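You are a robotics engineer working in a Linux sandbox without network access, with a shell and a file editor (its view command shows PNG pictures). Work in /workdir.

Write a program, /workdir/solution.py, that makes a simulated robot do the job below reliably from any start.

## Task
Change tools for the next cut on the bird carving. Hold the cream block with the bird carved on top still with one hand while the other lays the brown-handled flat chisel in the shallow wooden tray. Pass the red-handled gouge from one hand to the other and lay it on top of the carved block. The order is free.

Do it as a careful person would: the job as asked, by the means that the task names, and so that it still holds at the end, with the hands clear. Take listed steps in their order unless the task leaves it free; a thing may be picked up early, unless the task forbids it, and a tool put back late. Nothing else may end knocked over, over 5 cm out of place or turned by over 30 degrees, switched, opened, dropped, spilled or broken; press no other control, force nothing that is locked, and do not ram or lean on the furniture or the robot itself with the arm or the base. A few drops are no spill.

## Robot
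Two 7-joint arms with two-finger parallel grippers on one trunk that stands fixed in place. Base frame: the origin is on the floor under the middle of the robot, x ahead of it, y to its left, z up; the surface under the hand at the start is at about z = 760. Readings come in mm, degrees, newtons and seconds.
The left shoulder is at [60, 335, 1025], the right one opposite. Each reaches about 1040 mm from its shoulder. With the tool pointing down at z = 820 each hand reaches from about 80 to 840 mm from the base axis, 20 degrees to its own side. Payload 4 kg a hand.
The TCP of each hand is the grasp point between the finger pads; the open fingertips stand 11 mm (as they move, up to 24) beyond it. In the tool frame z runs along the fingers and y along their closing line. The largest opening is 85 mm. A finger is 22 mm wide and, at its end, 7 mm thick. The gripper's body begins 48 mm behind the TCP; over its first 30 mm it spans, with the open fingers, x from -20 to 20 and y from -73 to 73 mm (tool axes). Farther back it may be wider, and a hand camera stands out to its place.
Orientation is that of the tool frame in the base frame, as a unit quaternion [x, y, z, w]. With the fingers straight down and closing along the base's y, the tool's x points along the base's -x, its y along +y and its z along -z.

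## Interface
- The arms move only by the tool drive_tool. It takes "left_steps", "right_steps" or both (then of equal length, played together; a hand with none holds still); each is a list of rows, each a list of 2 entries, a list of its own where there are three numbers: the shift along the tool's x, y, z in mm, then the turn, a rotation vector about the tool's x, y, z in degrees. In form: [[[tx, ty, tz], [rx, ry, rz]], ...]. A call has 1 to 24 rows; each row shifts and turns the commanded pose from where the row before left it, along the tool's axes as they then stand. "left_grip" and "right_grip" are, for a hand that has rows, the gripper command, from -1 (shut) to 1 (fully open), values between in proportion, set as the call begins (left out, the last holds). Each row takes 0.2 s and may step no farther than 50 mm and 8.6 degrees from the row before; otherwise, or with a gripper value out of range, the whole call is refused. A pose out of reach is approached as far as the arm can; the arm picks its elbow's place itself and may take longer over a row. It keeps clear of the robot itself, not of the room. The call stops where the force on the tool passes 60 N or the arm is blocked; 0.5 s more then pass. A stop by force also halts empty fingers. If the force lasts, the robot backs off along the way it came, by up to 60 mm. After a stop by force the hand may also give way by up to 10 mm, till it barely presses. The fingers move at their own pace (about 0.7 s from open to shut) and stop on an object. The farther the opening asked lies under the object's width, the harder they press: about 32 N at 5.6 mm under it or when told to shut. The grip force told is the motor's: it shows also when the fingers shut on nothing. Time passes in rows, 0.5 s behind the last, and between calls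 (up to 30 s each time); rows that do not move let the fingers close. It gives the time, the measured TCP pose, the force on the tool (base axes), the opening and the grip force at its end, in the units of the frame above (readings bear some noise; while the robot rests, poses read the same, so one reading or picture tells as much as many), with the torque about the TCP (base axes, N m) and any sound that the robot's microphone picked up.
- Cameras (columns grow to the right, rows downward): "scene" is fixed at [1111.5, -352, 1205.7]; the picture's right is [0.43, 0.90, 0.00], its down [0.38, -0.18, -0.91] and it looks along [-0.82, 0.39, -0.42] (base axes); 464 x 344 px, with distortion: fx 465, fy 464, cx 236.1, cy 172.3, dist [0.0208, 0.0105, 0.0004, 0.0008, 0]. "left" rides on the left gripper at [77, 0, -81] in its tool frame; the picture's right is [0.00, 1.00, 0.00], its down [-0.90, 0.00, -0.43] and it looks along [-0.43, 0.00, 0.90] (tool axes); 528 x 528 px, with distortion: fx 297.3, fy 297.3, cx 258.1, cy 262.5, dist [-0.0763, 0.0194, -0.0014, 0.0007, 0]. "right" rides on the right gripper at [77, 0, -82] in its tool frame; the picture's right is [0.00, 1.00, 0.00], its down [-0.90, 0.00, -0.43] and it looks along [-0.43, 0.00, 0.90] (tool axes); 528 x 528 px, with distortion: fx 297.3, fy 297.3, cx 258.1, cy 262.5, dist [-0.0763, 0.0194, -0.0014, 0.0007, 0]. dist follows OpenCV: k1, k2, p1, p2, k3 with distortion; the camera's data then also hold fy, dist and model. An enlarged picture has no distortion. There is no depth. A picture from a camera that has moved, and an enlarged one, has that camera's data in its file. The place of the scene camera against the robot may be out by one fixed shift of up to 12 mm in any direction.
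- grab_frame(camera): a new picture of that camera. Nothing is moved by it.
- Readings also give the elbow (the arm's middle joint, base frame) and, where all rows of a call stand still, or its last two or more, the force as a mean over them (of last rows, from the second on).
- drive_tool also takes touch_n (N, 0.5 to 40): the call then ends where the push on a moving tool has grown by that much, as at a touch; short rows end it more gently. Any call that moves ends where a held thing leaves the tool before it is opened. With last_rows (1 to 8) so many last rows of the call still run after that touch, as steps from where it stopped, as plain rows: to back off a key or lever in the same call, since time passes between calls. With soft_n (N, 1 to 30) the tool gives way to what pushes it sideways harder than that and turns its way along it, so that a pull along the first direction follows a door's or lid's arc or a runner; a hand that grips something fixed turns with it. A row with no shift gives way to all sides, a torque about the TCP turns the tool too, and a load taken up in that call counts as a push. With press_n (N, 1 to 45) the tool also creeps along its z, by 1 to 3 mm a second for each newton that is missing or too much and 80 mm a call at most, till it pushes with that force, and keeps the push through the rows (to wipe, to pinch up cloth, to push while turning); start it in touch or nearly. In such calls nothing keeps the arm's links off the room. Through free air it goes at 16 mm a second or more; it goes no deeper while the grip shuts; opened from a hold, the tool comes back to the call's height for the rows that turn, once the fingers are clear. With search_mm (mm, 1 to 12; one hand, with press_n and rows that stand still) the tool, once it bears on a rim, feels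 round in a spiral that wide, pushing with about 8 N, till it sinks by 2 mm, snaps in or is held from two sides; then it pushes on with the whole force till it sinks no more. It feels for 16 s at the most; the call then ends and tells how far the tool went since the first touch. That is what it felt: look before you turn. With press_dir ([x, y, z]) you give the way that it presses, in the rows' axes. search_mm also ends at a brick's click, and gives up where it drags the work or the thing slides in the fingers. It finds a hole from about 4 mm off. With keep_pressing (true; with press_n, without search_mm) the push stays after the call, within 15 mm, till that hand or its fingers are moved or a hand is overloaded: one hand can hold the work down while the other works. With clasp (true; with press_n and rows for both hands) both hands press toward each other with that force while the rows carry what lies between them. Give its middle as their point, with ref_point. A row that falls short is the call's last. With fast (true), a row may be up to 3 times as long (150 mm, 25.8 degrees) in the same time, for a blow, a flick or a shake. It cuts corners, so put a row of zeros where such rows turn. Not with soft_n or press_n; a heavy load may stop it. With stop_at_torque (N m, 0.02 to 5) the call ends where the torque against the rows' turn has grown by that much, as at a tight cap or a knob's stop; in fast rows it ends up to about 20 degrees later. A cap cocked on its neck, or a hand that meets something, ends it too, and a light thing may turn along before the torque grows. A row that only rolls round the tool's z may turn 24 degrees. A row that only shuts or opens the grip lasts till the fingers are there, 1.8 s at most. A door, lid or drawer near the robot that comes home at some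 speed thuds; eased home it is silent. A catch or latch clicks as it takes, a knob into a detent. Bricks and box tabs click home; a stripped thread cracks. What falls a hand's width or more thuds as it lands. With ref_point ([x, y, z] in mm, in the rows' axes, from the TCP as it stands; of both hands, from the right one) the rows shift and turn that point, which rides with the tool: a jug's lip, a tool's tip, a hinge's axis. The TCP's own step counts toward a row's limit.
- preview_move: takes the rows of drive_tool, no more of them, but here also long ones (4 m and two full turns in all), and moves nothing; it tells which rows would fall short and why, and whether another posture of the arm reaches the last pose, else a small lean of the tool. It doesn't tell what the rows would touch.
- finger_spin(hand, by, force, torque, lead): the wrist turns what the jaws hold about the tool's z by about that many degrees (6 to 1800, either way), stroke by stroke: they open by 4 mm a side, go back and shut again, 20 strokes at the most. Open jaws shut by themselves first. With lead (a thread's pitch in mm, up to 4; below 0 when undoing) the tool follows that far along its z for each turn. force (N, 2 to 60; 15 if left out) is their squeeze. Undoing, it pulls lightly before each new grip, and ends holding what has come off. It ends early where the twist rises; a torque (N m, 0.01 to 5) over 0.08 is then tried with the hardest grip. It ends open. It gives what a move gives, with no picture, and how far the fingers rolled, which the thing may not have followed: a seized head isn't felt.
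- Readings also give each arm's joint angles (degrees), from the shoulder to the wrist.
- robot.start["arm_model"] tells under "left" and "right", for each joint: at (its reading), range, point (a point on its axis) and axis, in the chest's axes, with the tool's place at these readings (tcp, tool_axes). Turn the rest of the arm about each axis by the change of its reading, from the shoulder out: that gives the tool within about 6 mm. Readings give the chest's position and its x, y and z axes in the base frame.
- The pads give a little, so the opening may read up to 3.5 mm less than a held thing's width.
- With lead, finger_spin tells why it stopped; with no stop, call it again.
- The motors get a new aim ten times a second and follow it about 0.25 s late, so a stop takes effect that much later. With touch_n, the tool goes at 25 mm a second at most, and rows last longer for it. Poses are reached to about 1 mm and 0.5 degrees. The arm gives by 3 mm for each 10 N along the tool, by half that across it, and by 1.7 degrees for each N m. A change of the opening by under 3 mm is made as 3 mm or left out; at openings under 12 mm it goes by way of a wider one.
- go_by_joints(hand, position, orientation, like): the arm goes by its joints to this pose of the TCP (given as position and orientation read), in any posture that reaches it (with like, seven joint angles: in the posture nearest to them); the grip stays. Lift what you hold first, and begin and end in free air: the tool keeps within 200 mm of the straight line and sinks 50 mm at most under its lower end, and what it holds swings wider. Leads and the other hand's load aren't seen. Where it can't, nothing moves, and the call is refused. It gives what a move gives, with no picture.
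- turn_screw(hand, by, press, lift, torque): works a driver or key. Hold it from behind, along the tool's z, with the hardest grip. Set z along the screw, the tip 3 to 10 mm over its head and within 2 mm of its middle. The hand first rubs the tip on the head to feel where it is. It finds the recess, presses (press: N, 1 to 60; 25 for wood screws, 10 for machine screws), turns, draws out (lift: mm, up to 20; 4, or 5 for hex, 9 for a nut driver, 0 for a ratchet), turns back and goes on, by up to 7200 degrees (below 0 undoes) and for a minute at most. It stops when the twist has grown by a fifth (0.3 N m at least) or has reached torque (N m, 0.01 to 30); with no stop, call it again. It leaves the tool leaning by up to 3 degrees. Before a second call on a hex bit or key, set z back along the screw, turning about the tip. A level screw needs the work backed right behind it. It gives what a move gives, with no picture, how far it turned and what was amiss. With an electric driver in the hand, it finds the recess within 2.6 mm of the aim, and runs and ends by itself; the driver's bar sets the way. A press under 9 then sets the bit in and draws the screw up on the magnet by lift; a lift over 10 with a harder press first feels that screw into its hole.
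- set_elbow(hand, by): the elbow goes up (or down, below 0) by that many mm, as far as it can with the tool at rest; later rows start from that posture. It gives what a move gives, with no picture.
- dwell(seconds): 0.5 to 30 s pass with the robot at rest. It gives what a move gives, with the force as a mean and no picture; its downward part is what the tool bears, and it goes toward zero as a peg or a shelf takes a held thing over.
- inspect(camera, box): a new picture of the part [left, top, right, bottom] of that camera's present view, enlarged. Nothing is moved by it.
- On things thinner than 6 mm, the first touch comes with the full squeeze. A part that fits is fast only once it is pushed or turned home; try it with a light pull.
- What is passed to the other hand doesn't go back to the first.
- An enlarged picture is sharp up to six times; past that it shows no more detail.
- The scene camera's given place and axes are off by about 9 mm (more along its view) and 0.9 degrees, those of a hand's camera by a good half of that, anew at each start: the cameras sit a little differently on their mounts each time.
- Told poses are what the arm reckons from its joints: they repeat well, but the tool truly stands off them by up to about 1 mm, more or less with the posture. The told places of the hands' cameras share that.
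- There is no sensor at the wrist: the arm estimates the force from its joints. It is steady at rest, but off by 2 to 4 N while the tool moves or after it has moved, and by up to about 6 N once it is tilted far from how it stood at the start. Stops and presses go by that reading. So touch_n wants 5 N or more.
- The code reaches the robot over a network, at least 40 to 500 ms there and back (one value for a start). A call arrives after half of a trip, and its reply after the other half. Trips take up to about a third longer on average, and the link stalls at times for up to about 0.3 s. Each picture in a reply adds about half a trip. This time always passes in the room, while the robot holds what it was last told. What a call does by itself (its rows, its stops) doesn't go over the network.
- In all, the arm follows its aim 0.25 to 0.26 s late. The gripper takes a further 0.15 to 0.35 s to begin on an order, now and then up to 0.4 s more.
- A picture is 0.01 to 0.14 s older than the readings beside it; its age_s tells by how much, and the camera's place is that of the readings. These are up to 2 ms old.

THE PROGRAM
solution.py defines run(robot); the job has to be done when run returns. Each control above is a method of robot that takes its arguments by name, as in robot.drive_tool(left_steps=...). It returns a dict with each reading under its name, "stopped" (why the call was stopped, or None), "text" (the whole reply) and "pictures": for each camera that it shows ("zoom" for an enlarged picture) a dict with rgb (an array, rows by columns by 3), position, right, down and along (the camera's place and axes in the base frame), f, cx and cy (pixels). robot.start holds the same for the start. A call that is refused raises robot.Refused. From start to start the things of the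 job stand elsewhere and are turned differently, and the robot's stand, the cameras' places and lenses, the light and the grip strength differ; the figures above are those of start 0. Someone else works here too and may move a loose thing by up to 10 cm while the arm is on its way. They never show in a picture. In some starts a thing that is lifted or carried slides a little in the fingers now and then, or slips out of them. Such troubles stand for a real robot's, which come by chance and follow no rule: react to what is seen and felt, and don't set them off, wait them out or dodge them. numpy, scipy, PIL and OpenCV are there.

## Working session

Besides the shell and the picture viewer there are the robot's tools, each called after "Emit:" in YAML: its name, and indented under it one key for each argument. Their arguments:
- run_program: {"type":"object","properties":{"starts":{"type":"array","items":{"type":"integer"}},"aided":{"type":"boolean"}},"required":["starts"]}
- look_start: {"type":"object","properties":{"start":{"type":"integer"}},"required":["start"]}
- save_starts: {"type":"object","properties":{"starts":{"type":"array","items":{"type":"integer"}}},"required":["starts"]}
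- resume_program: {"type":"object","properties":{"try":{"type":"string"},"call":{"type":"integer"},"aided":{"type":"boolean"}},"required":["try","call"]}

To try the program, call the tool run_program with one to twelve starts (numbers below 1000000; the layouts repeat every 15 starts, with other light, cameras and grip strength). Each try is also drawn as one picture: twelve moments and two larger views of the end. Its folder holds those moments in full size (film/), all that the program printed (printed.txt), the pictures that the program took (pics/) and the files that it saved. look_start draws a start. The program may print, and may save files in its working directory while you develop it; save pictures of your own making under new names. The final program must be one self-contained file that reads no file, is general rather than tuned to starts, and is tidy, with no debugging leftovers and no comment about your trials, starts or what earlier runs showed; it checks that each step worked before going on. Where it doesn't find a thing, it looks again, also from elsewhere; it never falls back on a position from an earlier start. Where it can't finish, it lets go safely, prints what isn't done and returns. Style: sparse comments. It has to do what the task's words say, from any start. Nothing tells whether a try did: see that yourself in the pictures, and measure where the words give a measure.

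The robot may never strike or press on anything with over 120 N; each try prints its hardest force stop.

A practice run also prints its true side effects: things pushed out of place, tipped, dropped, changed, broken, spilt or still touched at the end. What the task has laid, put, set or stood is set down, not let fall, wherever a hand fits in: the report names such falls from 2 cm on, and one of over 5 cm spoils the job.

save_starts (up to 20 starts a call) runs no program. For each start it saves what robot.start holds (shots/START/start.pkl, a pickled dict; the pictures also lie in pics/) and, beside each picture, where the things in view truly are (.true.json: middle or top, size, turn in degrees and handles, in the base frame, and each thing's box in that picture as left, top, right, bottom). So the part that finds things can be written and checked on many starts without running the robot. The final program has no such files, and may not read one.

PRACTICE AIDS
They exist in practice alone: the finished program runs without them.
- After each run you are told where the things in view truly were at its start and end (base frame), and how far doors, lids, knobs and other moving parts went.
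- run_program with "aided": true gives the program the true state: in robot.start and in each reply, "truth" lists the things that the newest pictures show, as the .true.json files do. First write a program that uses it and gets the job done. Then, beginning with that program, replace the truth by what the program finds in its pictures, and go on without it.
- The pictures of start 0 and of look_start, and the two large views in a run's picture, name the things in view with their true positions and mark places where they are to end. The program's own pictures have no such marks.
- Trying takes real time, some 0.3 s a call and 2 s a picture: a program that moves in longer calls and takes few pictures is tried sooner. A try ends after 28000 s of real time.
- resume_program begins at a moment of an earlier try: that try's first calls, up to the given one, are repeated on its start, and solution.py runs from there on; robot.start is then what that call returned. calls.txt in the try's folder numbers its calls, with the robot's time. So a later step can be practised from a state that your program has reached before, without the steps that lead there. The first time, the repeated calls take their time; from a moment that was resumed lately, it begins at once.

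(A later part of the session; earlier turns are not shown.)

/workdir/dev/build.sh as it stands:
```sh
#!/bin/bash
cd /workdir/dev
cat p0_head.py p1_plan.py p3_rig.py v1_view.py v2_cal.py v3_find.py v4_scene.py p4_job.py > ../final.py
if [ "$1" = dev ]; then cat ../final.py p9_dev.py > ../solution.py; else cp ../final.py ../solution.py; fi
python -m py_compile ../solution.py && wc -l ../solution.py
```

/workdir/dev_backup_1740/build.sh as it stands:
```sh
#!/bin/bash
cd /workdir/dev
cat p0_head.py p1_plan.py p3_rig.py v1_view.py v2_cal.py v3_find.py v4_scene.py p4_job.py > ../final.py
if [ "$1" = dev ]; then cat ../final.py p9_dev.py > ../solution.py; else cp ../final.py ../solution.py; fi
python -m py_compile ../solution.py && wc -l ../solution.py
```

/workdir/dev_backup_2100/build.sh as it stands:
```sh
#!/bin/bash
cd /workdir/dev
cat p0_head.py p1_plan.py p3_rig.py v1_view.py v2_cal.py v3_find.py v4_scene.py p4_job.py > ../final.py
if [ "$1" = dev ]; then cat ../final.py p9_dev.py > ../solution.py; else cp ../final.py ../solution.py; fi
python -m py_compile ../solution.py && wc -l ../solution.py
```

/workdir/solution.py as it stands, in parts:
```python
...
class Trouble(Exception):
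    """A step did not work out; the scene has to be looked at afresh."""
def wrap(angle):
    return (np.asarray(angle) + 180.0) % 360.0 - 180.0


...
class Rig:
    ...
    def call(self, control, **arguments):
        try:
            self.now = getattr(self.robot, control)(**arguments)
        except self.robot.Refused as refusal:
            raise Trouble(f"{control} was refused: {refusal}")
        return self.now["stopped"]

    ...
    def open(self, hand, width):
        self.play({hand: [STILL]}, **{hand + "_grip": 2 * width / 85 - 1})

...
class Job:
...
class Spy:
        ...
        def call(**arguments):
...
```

Emit:
run_program:
  starts: [38,36,27,39,20,18]
  aided: true

```text
start 38: the program ran to its end; ended at 330 s after 155 calls; force stops 0; side effects: none; picture: runs/015_start38/film.png
truly, at the start (base frame, mm): carved bird block middle [736.0, -199.0, 791.0], turned 98.0 degrees; flat chisel middle [609.0, 21.0, 771.0], turned -25.0 degrees; tool tray top [402.0, -141.0, 765.0], turned -170.0 degrees; narrow gouge middle [447.0, 80.0, 771.0], turned -179.0 degrees; tool tray middle [402.0, -141.0, 771.0], turned -170.0 degrees; wide gouge middle [394.0, -97.0, 776.0], turned -168.0 degrees; rubber carving mat middle [630.0, -335.0, 761.0], turned -87.0 degrees; sanding block middle [615.0, 335.0, 775.0], turned -10.0 degrees; wood chip middle [690.0, 20.0, 761.0], turned -90.0 degrees; eraser middle [780.0, -380.0, 766.0], turned -70.0 degrees; control key middle [815.0, 312.0, 776.0], slid to -0.0 (shut 0.0, open 3.0); art brush middle [575.0, -550.0, 765.0], turned -87.0 degrees; function key middle [827.0, 292.0, 776.0], slid to -0.0 (shut 0.0, open 3.0); alt key middle [840.0, 272.0, 776.0], slid to -0.0 (shut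 0.0, open 3.0); shift key middle [836.0, 314.0, 778.0], slid to -0.0 (shut 0.0, open 3.0); letter z key middle [852.0, 288.0, 778.0], slid to -0.0 (shut 0.0, open 3.0)
truly, at the end (base frame, mm): carved bird block middle [736.0, -199.0, 791.0], turned 98.0 degrees; flat chisel middle [404.0, -158.0, 776.0], turned 10.0 degrees; tool tray top [402.0, -141.0, 765.0], turned -170.0 degrees; narrow gouge middle [738.0, -198.0, 832.0], turned 51.0 degrees; sanding block middle [615.0, 335.0, 775.0], turned -10.0 degrees; rubber carving mat middle [630.0, -335.0, 761.0], turned -87.0 degrees; tool tray middle [402.0, -141.0, 771.0], turned -170.0 degrees; art brush middle [575.0, -550.0, 765.0], turned -87.0 degrees; wide gouge middle [394.0, -97.0, 776.0], turned -168.0 degrees; amplifier power switch middle [729.0, -489.0, 823.0], turned to -22.0 degrees (shut -22.0, open 22.0); source knob middle [732.0, -539.0, 822.0], turned to 0.0 degrees (shut 0.0, open 70.0); volume knob middle [735.0, -595.0, 822.0], turned to 0.0 degrees (shut 0.0, open 270.0)
truly, parts that move: control key slides from 0 (shut) to 3 (open) mm: -0 at the start, -0 to -0 on the way, -0 at the end; function key slides from 0 (shut) to 3 (open) mm: -0 at the start, -0 to -0 on the way, -0 at the end; alt key slides from 0 (shut) to 3 (open) mm: -0 at the start, -0 to -0 on the way, -0 at the end; shift key slides from 0 (shut) to 3 (open) mm: -0 at the start, -0 to -0 on the way, -0 at the end; letter z key slides from 0 (shut) to 3 (open) mm: -0 at the start, -0 to -0 on the way, -0 at the end; source knob turns from 0 (shut) to 70 (open) degrees: 0 at the start, 0 to 0 on the way, 0 at the end; volume knob turns from 0 (shut) to 270 (open) degrees: 0 at the start, 0 to 0 on the way, 0 at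 the end; letter x key slides from 0 (shut) to 3 (open) mm: -0 at the start, -0 to -0 on the way, -0 at the end
With the gouge: forced drop.

start 36: the program ran to its end; ended at 579 s after 211 calls; force stops 0; side effects: none; picture: runs/015_start36/film.png
truly, at the start (base frame, mm): carved bird block middle [549.0, -243.0, 791.0], turned -63.0 degrees; flat chisel middle [559.0, -29.0, 771.0], turned -25.0 degrees; tool tray top [381.0, -150.0, 765.0], turned -100.0 degrees; narrow gouge middle [336.0, 202.0, 771.0], turned 30.0 degrees; rubber carving mat middle [580.0, -385.0, 761.0], turned -87.0 degrees; wood chip middle [640.0, -30.0, 761.0], turned -90.0 degrees; sanding block middle [565.0, 285.0, 775.0], turned -10.0 degrees; source knob middle [682.0, -589.0, 822.0], turned to 0.0 degrees (shut 0.0, open 70.0); tool tray middle [381.0, -150.0, 771.0], turned -100.0 degrees; wood chip middle [630.0, -74.0, 761.0], turned -91.0 degrees; art brush middle [525.0, -600.0, 765.0], turned -87.0 degrees; wide gouge middle [337.0, -142.0, 776.0], turned -98.0 degrees; eraser middle [730.0, -430.0, 766.0], turned -70.0 degrees; volume knob middle [685.0, -645.0, 822.0], turned to 0.0 degrees (shut 0.0, open 270.0); amplifier middle [700.0, -600.0, 787.0], turned -90.0 degrees; pencil middle [786.0, -320.0, 764.0], turned -87.0 degrees
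truly, at the end (base frame, mm): carved bird block middle [549.0, -243.0, 791.0], turned -63.0 degrees; flat chisel middle [399.0, -152.0, 776.0], turned -100.0 degrees; tool tray top [381.0, -150.0, 765.0], turned -100.0 degrees; narrow gouge middle [552.0, -245.0, 832.0], turned -63.0 degrees; sanding block middle [565.0, 285.0, 775.0], turned -10.0 degrees; rubber carving mat middle [580.0, -385.0, 761.0], turned -87.0 degrees; tool tray middle [381.0, -150.0, 771.0], turned -100.0 degrees; wide gouge middle [337.0, -142.0, 776.0], turned -98.0 degrees; amplifier power switch middle [679.0, -539.0, 823.0], turned to -22.0 degrees (shut -22.0, open 22.0); art brush middle [525.0, -600.0, 765.0], turned -87.0 degrees; eraser middle [730.0, -430.0, 766.0], turned -70.0 degrees; plain basswood block middle [760.0, 475.0, 791.0], turned -82.0 degrees; leather strop middle [590.0, 644.0, 767.0], turned 6.0 degrees; amplifier middle [700.0, -600.0, 787.0], turned -90.0 degrees; control key middle [765.0, 262.0, 776.0], slid to -0.0 (shut 0.0, open 3.0)
truly, parts that move: source knob turns from 0 (shut) to 70 (open) degrees: 0 at the start, 0 to 0 on the way, 0 at the end; volume knob turns from 0 (shut) to 270 (open) degrees: 0 at the start, 0 to 0 on the way, 0 at the end; control key slides from 0 (shut) to 3 (open) mm: -0 at the start, -0 to -0 on the way, -0 at the end; function key slides from 0 (shut) to 3 (open) mm: -0 at the start, -0 to -0 on the way, -0 at the end; alt key slides from 0 (shut) to 3 (open) mm: -0 at the start, -0 to -0 on the way, -0 at the end; shift key slides from 0 (shut) to 3 (open) mm: -0 at the start, -0 to -0 on the way, -0 at the end; letter z key slides from 0 (shut) to 3 (open) mm: -0 at the start, -0 to -0 on the way, -0 at the end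; caps lock key slides from 0 (shut) to 3 (open) mm: -0 at the start, -0 to -0 on the way, -0 at the end
With the chisel: forced drop.
With the chisel: the left hand did not get there: stopped in row 3 (left hand): the held thing left the tool; the commanded pose is now the measured one.

start 27: the program ran to its end; ended at 476 s after 221 calls; force stops 0; side effects: none; picture: runs/015_start27/film.png
truly, at the start (base frame, mm): carved bird block middle [654.0, -205.0, 791.0], turned -162.0 degrees; flat chisel middle [609.0, -29.0, 771.0], turned -25.0 degrees; tool tray top [397.0, -279.0, 765.0], turned 13.0 degrees; narrow gouge middle [508.0, -121.0, 771.0], turned 8.0 degrees; wide gouge middle [407.0, -323.0, 776.0], turned 15.0 degrees; tool tray middle [397.0, -279.0, 771.0], turned 13.0 degrees; rubber carving mat middle [630.0, -385.0, 761.0], turned -87.0 degrees; wood chip middle [690.0, -30.0, 761.0], turned -90.0 degrees; wood chip middle [680.0, -74.0, 761.0], turned -91.0 degrees; wood chip middle [697.0, -57.0, 761.0], turned -90.0 degrees; amplifier power switch middle [729.0, -539.0, 823.0], turned to -22.0 degrees (shut -22.0, open 22.0); art brush middle [575.0, -600.0, 765.0], turned -87.0 degrees; sanding block middle [615.0, 285.0, 775.0], turned -10.0 degrees; eraser middle [780.0, -430.0, 766.0], turned -70.0 degrees; amplifier middle [750.0, -600.0, 787.0], turned -90.0 degrees
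truly, at the end (base frame, mm): carved bird block middle [655.0, -206.0, 791.0], turned -162.0 degrees; flat chisel middle [394.0, -261.0, 776.0], turned 12.0 degrees; tool tray top [397.0, -279.0, 765.0], turned 13.0 degrees; narrow gouge middle [655.0, -211.0, 832.0], turned -74.0 degrees; wide gouge middle [407.0, -323.0, 776.0], turned 15.0 degrees; tool tray middle [397.0, -279.0, 771.0], turned 13.0 degrees; sanding block middle [615.0, 285.0, 775.0], turned -10.0 degrees; rubber carving mat middle [630.0, -385.0, 761.0], turned -87.0 degrees; art brush middle [575.0, -600.0, 765.0], turned -87.0 degrees; amplifier power switch middle [729.0, -539.0, 823.0], turned to -22.0 degrees (shut -22.0, open 22.0); source knob middle [732.0, -589.0, 822.0], turned to 0.0 degrees (shut 0.0, open 70.0)
truly, parts that move: amplifier power switch turns from -22 (shut) to 22 (open) degrees: -22 at the start, -22 to -22 on the way, -22 at the end; control key slides from 0 (shut) to 3 (open) mm: -0 at the start, -0 to -0 on the way, -0 at the end; function key slides from 0 (shut) to 3 (open) mm: -0 at the start, -0 to -0 on the way, -0 at the end; alt key slides from 0 (shut) to 3 (open) mm: -0 at the start, -0 to -0 on the way, -0 at the end; shift key slides from 0 (shut) to 3 (open) mm: -0 at the start, -0 to -0 on the way, -0 at the end; letter z key slides from 0 (shut) to 3 (open) mm: -0 at the start, -0 to -0 on the way, -0 at the end; caps lock key slides from 0 (shut) to 3 (open) mm: -0 at the start, -0 to -0 on the way, -0 at the end; letter x key slides from 0 (shut) to 3 (open) mm: -0 at the start, -0 to -0 on the way, -0 at the end
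With the gouge: forced drop.

start 39: the program ran to its end; ended at 334 s after 167 calls; force stops 0; side effects: none; picture: runs/015_start39/film.png
truly, at the start (base frame, mm): carved bird block middle [768.0, -53.0, 791.0], turned -121.0 degrees; flat chisel middle [609.0, 71.0, 771.0], turned -25.0 degrees; tool tray top [407.0, -305.0, 765.0], turned 103.0 degrees; narrow gouge middle [360.0, 236.0, 771.0], turned 52.0 degrees; wide gouge middle [451.0, -295.0, 776.0], turned 105.0 degrees; tool tray middle [407.0, -305.0, 771.0], turned 103.0 degrees; rubber carving mat middle [630.0, -285.0, 761.0], turned -87.0 degrees; sanding block middle [615.0, 385.0, 775.0], turned -10.0 degrees; art brush middle [575.0, -500.0, 765.0], turned -87.0 degrees; eraser middle [780.0, -330.0, 766.0], turned -70.0 degrees; source knob middle [732.0, -489.0, 822.0], turned to 0.0 degrees (shut 0.0, open 70.0); control key middle [815.0, 362.0, 776.0], slid to -0.0 (shut 0.0, open 3.0); function key middle [827.0, 342.0, 776.0], slid to -0.0 (shut 0.0, open 3.0); alt key middle [840.0, 322.0, 776.0], slid to -0.0 (shut 0.0, open 3.0)
truly, at the end (base frame, mm): carved bird block middle [768.0, -53.0, 791.0], turned -121.0 degrees; flat chisel middle [391.0, -309.0, 776.0], turned -78.0 degrees; tool tray top [407.0, -304.0, 765.0], turned 103.0 degrees; narrow gouge middle [769.0, -53.0, 832.0], turned 15.0 degrees; wide gouge middle [451.0, -295.0, 776.0], turned 105.0 degrees; tool tray middle [407.0, -304.0, 771.0], turned 103.0 degrees; sanding block middle [615.0, 385.0, 775.0], turned -10.0 degrees; art brush middle [575.0, -500.0, 765.0], turned -87.0 degrees; rubber carving mat middle [630.0, -285.0, 761.0], turned -87.0 degrees; amplifier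 power switch middle [729.0, -439.0, 823.0], turned to -22.0 degrees (shut -22.0, open 22.0); source knob middle [732.0, -489.0, 822.0], turned to 0.0 degrees (shut 0.0, open 70.0); volume knob middle [735.0, -545.0, 822.0], turned to 0.0 degrees (shut 0.0, open 270.0); amplifier middle [750.0, -500.0, 787.0], turned -90.0 degrees; speaker plug middle [777.0, -553.0, 826.0], turned -90.0 degrees
truly, parts that move: source knob turns from 0 (shut) to 70 (open) degrees: 0 at the start, 0 to 0 on the way, 0 at the end; control key slides from 0 (shut) to 3 (open) mm: -0 at the start, -0 to -0 on the way, -0 at the end; function key slides from 0 (shut) to 3 (open) mm: -0 at the start, -0 to -0 on the way, -0 at the end; alt key slides from 0 (shut) to 3 (open) mm: -0 at the start, -0 to -0 on the way, -0 at the end; volume knob turns from 0 (shut) to 270 (open) degrees: 0 at the start, 0 to 0 on the way, 0 at the end; shift key slides from 0 (shut) to 3 (open) mm: -0 at the start, -0 to -0 on the way, -0 at the end; space bar slides from 0 (shut) to 3 (open) mm: -0 at the start, -0 to -0 on the way, -0 at the end; amplifier power switch turns from -22 (shut) to 22 (open) degrees: -22 at the start, -22 to -22 on the way, -22 at the end
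With the chisel: forced drop.

start 20: the program ran to its end; ended at 682 s after 396 calls; force stops 0; side effects: none; picture: runs/015_start20/film.png
truly, at the start (base frame, mm): carved bird block middle [620.0, 154.0, 791.0], turned 86.0 degrees; flat chisel middle [559.0, 21.0, 771.0], turned -25.0 degrees; tool tray top [331.0, -309.0, 765.0], turned 12.0 degrees; narrow gouge middle [445.0, 192.0, 771.0], turned 148.0 degrees; rubber carving mat middle [580.0, -335.0, 761.0], turned -87.0 degrees; sanding block middle [565.0, 335.0, 775.0], turned -10.0 degrees; wood chip middle [630.0, -24.0, 761.0], turned -91.0 degrees; tool tray middle [331.0, -309.0, 771.0], turned 12.0 degrees; wide gouge middle [341.0, -353.0, 776.0], turned 14.0 degrees; wood chip middle [647.0, -7.0, 761.0], turned -90.0 degrees; wood chip middle [640.0, 20.0, 761.0], turned -90.0 degrees; pencil middle [786.0, -270.0, 764.0], turned -87.0 degrees; amplifier power switch middle [679.0, -489.0, 823.0], turned to -22.0 degrees (shut -22.0, open 22.0); pencil middle [815.0, -270.0, 764.0], turned -92.0 degrees; control key middle [765.0, 312.0, 776.0], slid to -0.0 (shut 0.0, open 3.0); function key middle [777.0, 292.0, 776.0], slid to -0.0 (shut 0.0, open 3.0)
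truly, at the end (base frame, mm): carved bird block middle [624.0, 154.0, 791.0], turned 87.0 degrees; flat chisel middle [333.0, -291.0, 776.0], turned 10.0 degrees; tool tray top [331.0, -309.0, 765.0], turned 12.0 degrees; narrow gouge middle [624.0, 154.0, 832.0], turned 41.0 degrees; wide gouge middle [341.0, -353.0, 776.0], turned 14.0 degrees; tool tray middle [331.0, -309.0, 771.0], turned 12.0 degrees; sanding block middle [565.0, 335.0, 775.0], turned -10.0 degrees; rubber carving mat middle [580.0, -335.0, 761.0], turned -87.0 degrees; amplifier power switch middle [679.0, -489.0, 823.0], turned to -22.0 degrees (shut -22.0, open 22.0); art brush middle [525.0, -550.0, 765.0], turned -87.0 degrees; source knob middle [682.0, -539.0, 822.0], turned to 0.0 degrees (shut 0.0, open 70.0); volume knob middle [685.0, -595.0, 822.0], turned to 0.0 degrees (shut 0.0, open 270.0); amplifier middle [700.0, -550.0, 787.0], turned -90.0 degrees; control key middle [765.0, 312.0, 776.0], slid to -0.0 (shut 0.0, open 3.0); speaker plug middle [727.0, -602.0, 826.0], turned -90.0 degrees; plain basswood block middle [760.0, 525.0, 791.0], turned -82.0 degrees
truly, parts that move: amplifier power switch turns from -22 (shut) to 22 (open) degrees: -22 at the start, -22 to -22 on the way, -22 at the end; control key slides from 0 (shut) to 3 (open) mm: -0 at the start, -0 to -0 on the way, -0 at the end; function key slides from 0 (shut) to 3 (open) mm: -0 at the start, -0 to -0 on the way, -0 at the end; alt key slides from 0 (shut) to 3 (open) mm: -0 at the start, -0 to -0 on the way, -0 at the end; shift key slides from 0 (shut) to 3 (open) mm: -0 at the start, -0 to -0 on the way, -0 at the end; letter z key slides from 0 (shut) to 3 (open) mm: -0 at the start, -0 to -0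 on the way, -0 at the end; letter x key slides from 0 (shut) to 3 (open) mm: -0 at the start, -0 to -0 on the way, -0 at the end; letter c key slides from 0 (shut) to 3 (open) mm: -0 at the start, -0 to -0 on the way, -0 at the end
With the chisel: the chisel slipped out.
With the chisel: the right hand did not get there: stopped in row 8 (right hand): the held thing left the tool; the commanded pose is now the measured one.
With the gouge: the left hand did not get there: stopped in row 3 (left hand): the held thing left the tool; the commanded pose is now the measured one.
With the gouge: the right hand did not get there: stopped in row 8 (right hand): the held thing left the tool; the commanded pose is now the measured one.
With the gouge: forced drop.
With the gouge: the fingers had no room beside the gouge.
With the gouge: the fingers had no room beside the gouge.
With the gouge: the fingers had no room beside the gouge.

start 18: the program ran to its end; ended at 385 s after 213 calls; force stops 0; side effects: none; picture: runs/015_start18/film.png
truly, at the start (base frame, mm): carved bird block middle [597.0, 204.0, 791.0], turned -93.0 degrees; flat chisel middle [559.0, 71.0, 771.0], turned -25.0 degrees; tool tray top [330.0, 8.0, 765.0], turned 130.0 degrees; narrow gouge middle [413.0, 203.0, 771.0], turned -150.0 degrees; wide gouge middle [365.0, 37.0, 776.0], turned 132.0 degrees; tool tray middle [330.0, 8.0, 771.0], turned 130.0 degrees; sanding block middle [565.0, 385.0, 775.0], turned -10.0 degrees; control key middle [765.0, 362.0, 776.0], slid to -0.0 (shut 0.0, open 3.0); function key middle [777.0, 342.0, 776.0], slid to -0.0 (shut 0.0, open 3.0); rubber carving mat middle [580.0, -285.0, 761.0], turned -87.0 degrees
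truly, at the end (base frame, mm): carved bird block middle [597.0, 204.0, 791.0], turned -93.0 degrees; flat chisel middle [320.0, -4.0, 776.0], turned -49.0 degrees; narrow gouge middle [592.0, 199.0, 832.0], turned 43.0 degrees; sanding block middle [565.0, 385.0, 775.0], turned -10.0 degrees; art brush middle [525.0, -500.0, 765.0], turned -87.0 degrees; rubber carving mat middle [580.0, -285.0, 761.0], turned -87.0 degrees; amplifier power switch middle [679.0, -439.0, 823.0], turned to -22.0 degrees (shut -22.0, open 22.0); source knob middle [682.0, -489.0, 822.0], turned to 0.0 degrees (shut 0.0, open 70.0); volume knob middle [685.0, -545.0, 822.0], turned to 0.0 degrees (shut 0.0, open 270.0); amplifier middle [700.0, -500.0, 787.0], turned -90.0 degrees; speaker plug middle [727.0, -553.0, 826.0], turned -90.0 degrees; eraser middle [730.0, -330.0, 766.0], turned -70.0 degrees; wide gouge middle [365.0, 37.0, 776.0], turned 132.0 degrees
truly, parts that move: control key slides from 0 (shut) to 3 (open) mm: -0 at the start, -0 to -0 on the way, -0 at the end; function key slides from 0 (shut) to 3 (open) mm: -0 at the start, -0 to -0 on the way, -0 at the end; shift key slides from 0 (shut) to 3 (open) mm: -0 at the start, -0 to -0 on the way, -0 at the end; amplifier power switch turns from -22 (shut) to 22 (open) degrees: -22 at the start, -22 to -22 on the way, -22 at the end; source knob turns from 0 (shut) to 70 (open) degrees: 0 at the start, 0 to 0 on the way, 0 at the end; volume knob turns from 0 (shut) to 270 (open) degrees: 0 at the start, 0 to 0 on the way, 0 at the end; alt key slides from 0 (shut) to 3 (open) mm: -0 at the start, -0 to -0 on the way, -0 at the end; space bar slides from 0 (shut) to 3 (open) mm: -0 at the start, -0 to -0 on the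 way, -0 at the end
With the chisel: the fingers landed on something before they were round the chisel.
With the chisel: forced drop.
```

```bash
cd /workdir; grep -v '^search \(block\|tray\|wide\)' runs/015_start18/log.txt | cut -c1-200 | sed -n '3,32p'; echo; grep -v '^search \(block\|tray\|wide\)' runs/015_start20/log.txt | grep 'search\|stop\|feel\|plan' | cut -c1-170 | head -48
```

```text
search chisel q 0.81 [557.5  70.2 770.5 335.4   0. ] err [-1.  -1.3 -0.5  0.4  0. ] (9.9s)
search gouge q 0.91 [412.2 202.7 770.5 210.    0. ] err [ 0.9 -0.1 -0.5  0.   0. ] (10.0s)
plan_chisel holder left hold [595.3 210.3 847.1 280.  -38. ] 0.88 grip [-12. 180.   0.  15.] 0.88 late False lift 830 (2.9s)
check block q 0.92 [596.9 202.9 818.   87.    0. ] err [1.1 0.  0.  0.  0. ] shot 12 (0.0s)
check block q 0.78 [596.  203.5 818.   87.4   0. ] err [ 0.6 -1.   0.   0.4  0. ] shot 13 (0.0s)
   stop in row 7 (left hand): touch t 70.9
feel left early 0.1 at [594.3 210.4 847.2 -79.8 -38. ] aim [594.8 210.3 847.1 280.  -38. ] width 0.0 (0.0s)
keep_holding 14.3 N (0.0s)
check chisel q 0.78 [558.4  70.9 770.5 335.4   0. ] err [-0.5 -0.3 -0.5  0.4  0. ] shot 14 (0.0s)
check chisel q 0.78 [558.4  70.9 770.5 335.4   0. ] err [-0.5 -0.3 -0.5  0.4  0. ] shot 15 (0.0s)
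   stop in row 4 (right hand): touch t 82.4
   stop in row 3 (right hand): touch t 83.5
feel right early 16.4 at [548.3  75.6 801.9 155.4   0.1] aim [547.5  75.9 785.5 515.4   0. ] width 48.5 (0.0s)
recover t 97.5 (0.0s)
tour t 114.8 shots 28 (0.3s)
search chisel q 0.77 [505.4  66.  770.5 332.    0. ] err [-0.9 -1.6 -0.5  0.   0. ] (10.2s)
search gouge q 0.90 [412.2 202.7 770.5 209.6   0. ] err [ 0.9 -0.1 -0.5 -0.4  0. ] (0.4s)
plan_chisel holder left hold [596.6 209.8 847.1 260.  -38. ] 0.88 grip [-12. 180.   0.  15.] 0.99 late False lift 830 (3.3s)
check block q 0.94 [596.5 203.  818.   87.    0. ] err [ 1.1 -0.5  0.   0.   0. ] shot 28 (0.0s)
check block q 0.79 [597.  203.4 818.   87.4   0. ] err [0.6 0.  0.  0.4 0. ] shot 29 (0.0s)
   stop in row 7 (left hand): touch t 140.9
feel left early 0.1 at [ 598.2  210.6  847.2 -100.   -37.7] aim [598.2 210.2 847.1 260.  -38. ] width 0.0 (0.0s)
keep_holding 12.3 N (0.0s)
check chisel q 0.80 [506.1  67.4 770.5 332.4   0. ] err [-0.9 -0.1 -0.5  0.4  0. ] shot 30 (0.0s)
check chisel q 0.75 [507.1  68.  770.5 332.8   0. ] err [-0.4  0.9 -0.5  0.8  0. ] shot 31 (0.0s)
feel right early None at [495.8  73.4 785.5 152.9  -0. ] aim [496.4  73.5 785.5 512.8   0. ] width 29.0 (0.0s)
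in_hand chisel [-12. 180.   0.  15.] -> [-12. 180.   0.  15.] [315.8  -3.3 815.1 -50.1   0.2] err [-0.6  0.3  0.1 -0.1  0.2] shot 32 (0.0s)
check tray q 0.84 [330.   9. 782. 130.   0.] err [ 0.8 -0.7  0.   0.   0. ] shot 32 (0.0s)
keep_holding 12.1 N (0.0s)
recover t 181.8 (0.0s)

search chisel q 0.79 [558.2  20.5 770.5 335.    0. ] err [-0.5 -0.8 -0.5  0.   0. ] (10.0s)
search gouge q 0.86 [445.4 191.5 770.5 148.8   0. ] err [-0.7  0.2 -0.5  0.8  0. ] (10.2s)
plan_chisel holder left hold [621.2 160.3 847.1 260.  -38. ] 0.88 grip [-12.  180.   24.   18.6] 0.66 late False lift 832 (2.2s)
   stop in row 7 (left hand): touch t 64.6
feel left early 0.2 at [ 621.5  160.3  847.3 -100.1  -37.9] aim [622.1 160.2 847.1 260.  -38. ] width 0.0 (0.0s)
feel right early None at [538.7  29.  787.8 155.5  23.8] aim [539.3  28.6 787.5 515.4  24. ] width 48.4 (0.0s)
   stop in row 1 (right hand): the held thing left the tool t 81.9
search chisel q 0.77 [548.4  25.5 770.5 329.4   0. ] err [ 0.2 -1.6 -0.5 -0.6  0. ] (0.4s)
search gouge q 0.86 [445.4 191.5 770.5 148.8   0. ] err [-0.7  0.2 -0.5  0.8  0. ] (0.4s)
plan_chisel holder left hold [621.1 159.8 847.1 260.  -38. ] 0.88 grip [-12.  180.   24.   18.6] 0.64 late False lift 832 (1.9s)
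   stop in row 8 (left hand): touch t 128.4
feel left early 0.0 at [619.5 159.6 847.1 -99.8 -38.2] aim [619.1 159.2 847.1 260.  -38. ] width 0.0 (0.0s)
feel right early None at [531.8  34.8 787.1 149.6  24.2] aim [531.9  35.1 787.5 509.8  24. ] width 48.4 (0.0s)
   stop in row 8 (right hand): the held thing left the tool t 146.1
search chisel q 0.74 [502.5 -50.8 770.5 302.    0. ] err [ 0.2  0.5 -0.5 -1.   0. ] (9.2s)
search gouge q 0.86 [445.4 191.5 770.5 148.4   0. ] err [-0.7  0.2 -0.5  0.4  0. ] (0.4s)
plan_chisel holder left hold [619.9 153.  846.   20.    0. ] 1.13 grip [-12.    0.   24.   18.6] 0.75 late False lift 832 (2.1s)
   stop in row 8 (left hand): touch t 210.5
feel left early -0.7 at [622.2 154.3 845.3  19.8   0. ] aim [622.  153.9 846.   20.    0. ] width 0.0 (0.0s)
feel right early None at [498.9 -48.1 787.3 -57.8  23.6] aim [499.3 -47.6 787.5 302.4  24. ] width 48.1 (0.0s)
   stop in row 11 (right hand): touch t 244.1
feel right early -1.5 at [ 328.1 -291.9  794.6    9.9   23.9] aim [ 328.9 -291.3  796.1   10.    24. ] width 21.2 (0.0s)
search chisel q 0.80 [ 331.9 -292.3  775.5    9.6    0. ] err [-1.3 -1.1 -0.5 -0.4  0. ] (0.4s)
search gouge q 0.87 [445.4 191.5 770.5 148.4   0. ] err [-0.7  0.2 -0.5  0.4  0. ] (0.4s)
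plan_pass giver left grip [ 9.   0.  18.  17.8] 0.26 at [422.8  12.6 831.9 120.   18. ] take [-55.  180.   24.   15.6] 0.85 (0.8s)
feel left early None at [434.5 199.1 788.  148.8  17.9] aim [434.2 199.  787.4 148.4  18. ] width 48.4 (0.0s)
   stop in row 3 (left hand): the held thing left the tool t 303.5
search chisel q 0.81 [ 331.8 -291.8  775.5    9.6    0. ] err [-1.3 -0.6 -0.5 -0.4  0. ] (0.4s)
search gouge q 0.90 [438.2 184.1 770.5 150.4   0. ] err [-1.1  1.5 -0.5  0.4  0. ] (0.4s)
plan_pass giver left grip [ 9.   0.  18.  17.8] 0.20 at [422.8  12.6 831.9 120.   18. ] take [-55.  180.   24.   15.6] 0.85 (0.9s)
feel left early None at [426.9 192.  787.6 151.1  17.9] aim [426.9 191.6 787.4 150.8  18. ] width 48.4 (0.0s)
feel right early None at [460.6 -52.5 829.1 -59.6  23.7] aim [460.8 -52.8 829.6 300.1  23.9] width 48.1 (0.0s)
   stop in row 8 (right hand): the held thing left the tool t 378.7
search chisel q 0.79 [ 331.9 -292.3  775.5   10.     0. ] err [-1.3 -1.1 -0.5  0.   0. ] (0.4s)
search gouge q 0.79 [504.1  75.5 770.5 102.2   0. ] err [-1.3  1.2 -0.5  0.2  0. ] (9.8s)
feel right early None at [507.6  60.4 786.7 102.7 -11.7] aim [507.4  60.9 787.1 102.6 -12. ] width 48.1 (0.0s)
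search chisel q 0.81 [ 331.8 -291.8  775.5    9.6    0. ] err [-1.3 -0.6 -0.5 -0.4  0. ] (0.4s)
search gouge q 0.83 [551.5 159.6 770.5  85.8   0. ] err [-1.4  0.4 -0.5 -0.2  0. ] (9.5s)
   stop in row 7 (right hand): touch t 499.9
feel right early 0.1 at [548.6 147.9 805.1  85.5  -0.1] aim [548.6 147.8 805.   85.8   0. ] width 0.0 (0.0s)
search chisel q 0.81 [ 331.8 -291.8  775.5    9.6    0. ] err [-1.3 -0.6 -0.5 -0.4  0. ] (0.4s)
search gouge q 0.86 [545.5 161.  770.5  89.8   0. ] err [-1.   0.4 -0.5  0.8  0. ] (0.4s)
   stop in row 7 (right hand): touch t 545.4
feel right early 0.2 at [543.9 149.  805.2  89.7  -0.2] aim [543.5 149.  805.   89.8   0. ] width 0.0 (0.0s)
search chisel q 0.81 [ 331.9 -292.3  775.5    9.6    0. ] err [-1.3 -1.1 -0.5 -0.4  0. ] (0.4s)
search gouge q 0.88 [537.5 161.4 770.5  89.4   0. ] err [-0.6  0.5 -0.5 -0.6  0. ] (0.4s)
   stop in row 7 (right hand): touch t 592.2
feel right early 0.4 at [535.7 150.3 805.4  89.4  -0. ] aim [535.4 149.4 805.   89.4   0. ] width 0.0 (0.0s)
```

```bash
cd /workdir; cat > dev/p8_rand.py <<'E'


DROPPED = set()
plain_carry = Job.carry


def forced_carry(self, name, hand, poses):
    rig, P = self.rig, self.scene.place
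    poses, trail = np.array(poses, float).reshape(-1, 5), self.trails[hand]
    goal = P['tray' if name == 'chisel' else 'block'][:2]
    if name in DROPPED or len(poses) < 2 or (name == 'gouge' and hand != self.taker):
        return plain_carry(self, name, hand, poses)
    rng = np.random.default_rng(int(1000 * abs(rig.now['time'])))
    d = rng.uniform(50, 150) if name == 'chisel' else rng.uniform(20, 120)
    poses[:, 3] += trail[-1][3] + wrap(poses[0, 3] - trail[-1][3]) - poses[0, 3]
    path = np.vstack([np.linspace(a, b, 40) for a, b in zip(poses, poses[1:])])
    left = np.r_[np.cumsum(np.linalg.norm(np.diff(path[::-1, :2], axis=0), axis=1))[::-1], 0]
    k = int(np.argmax(left < d))
    plain_carry(self, name, hand, [*poses[:k // 40 + 1], path[k]])
    DROPPED.add(name)
    rig.open(hand, 34)
    rig.call('dwell', seconds=1.5)
    raise Trouble(f'forced drop {d:.0f} mm early')


Job.carry = forced_carry
E
dev/build.sh dev; cat dev/p8_rand.py >> solution.py; python -m py_compile solution.py
```

```text
1451 ../solution.py
```

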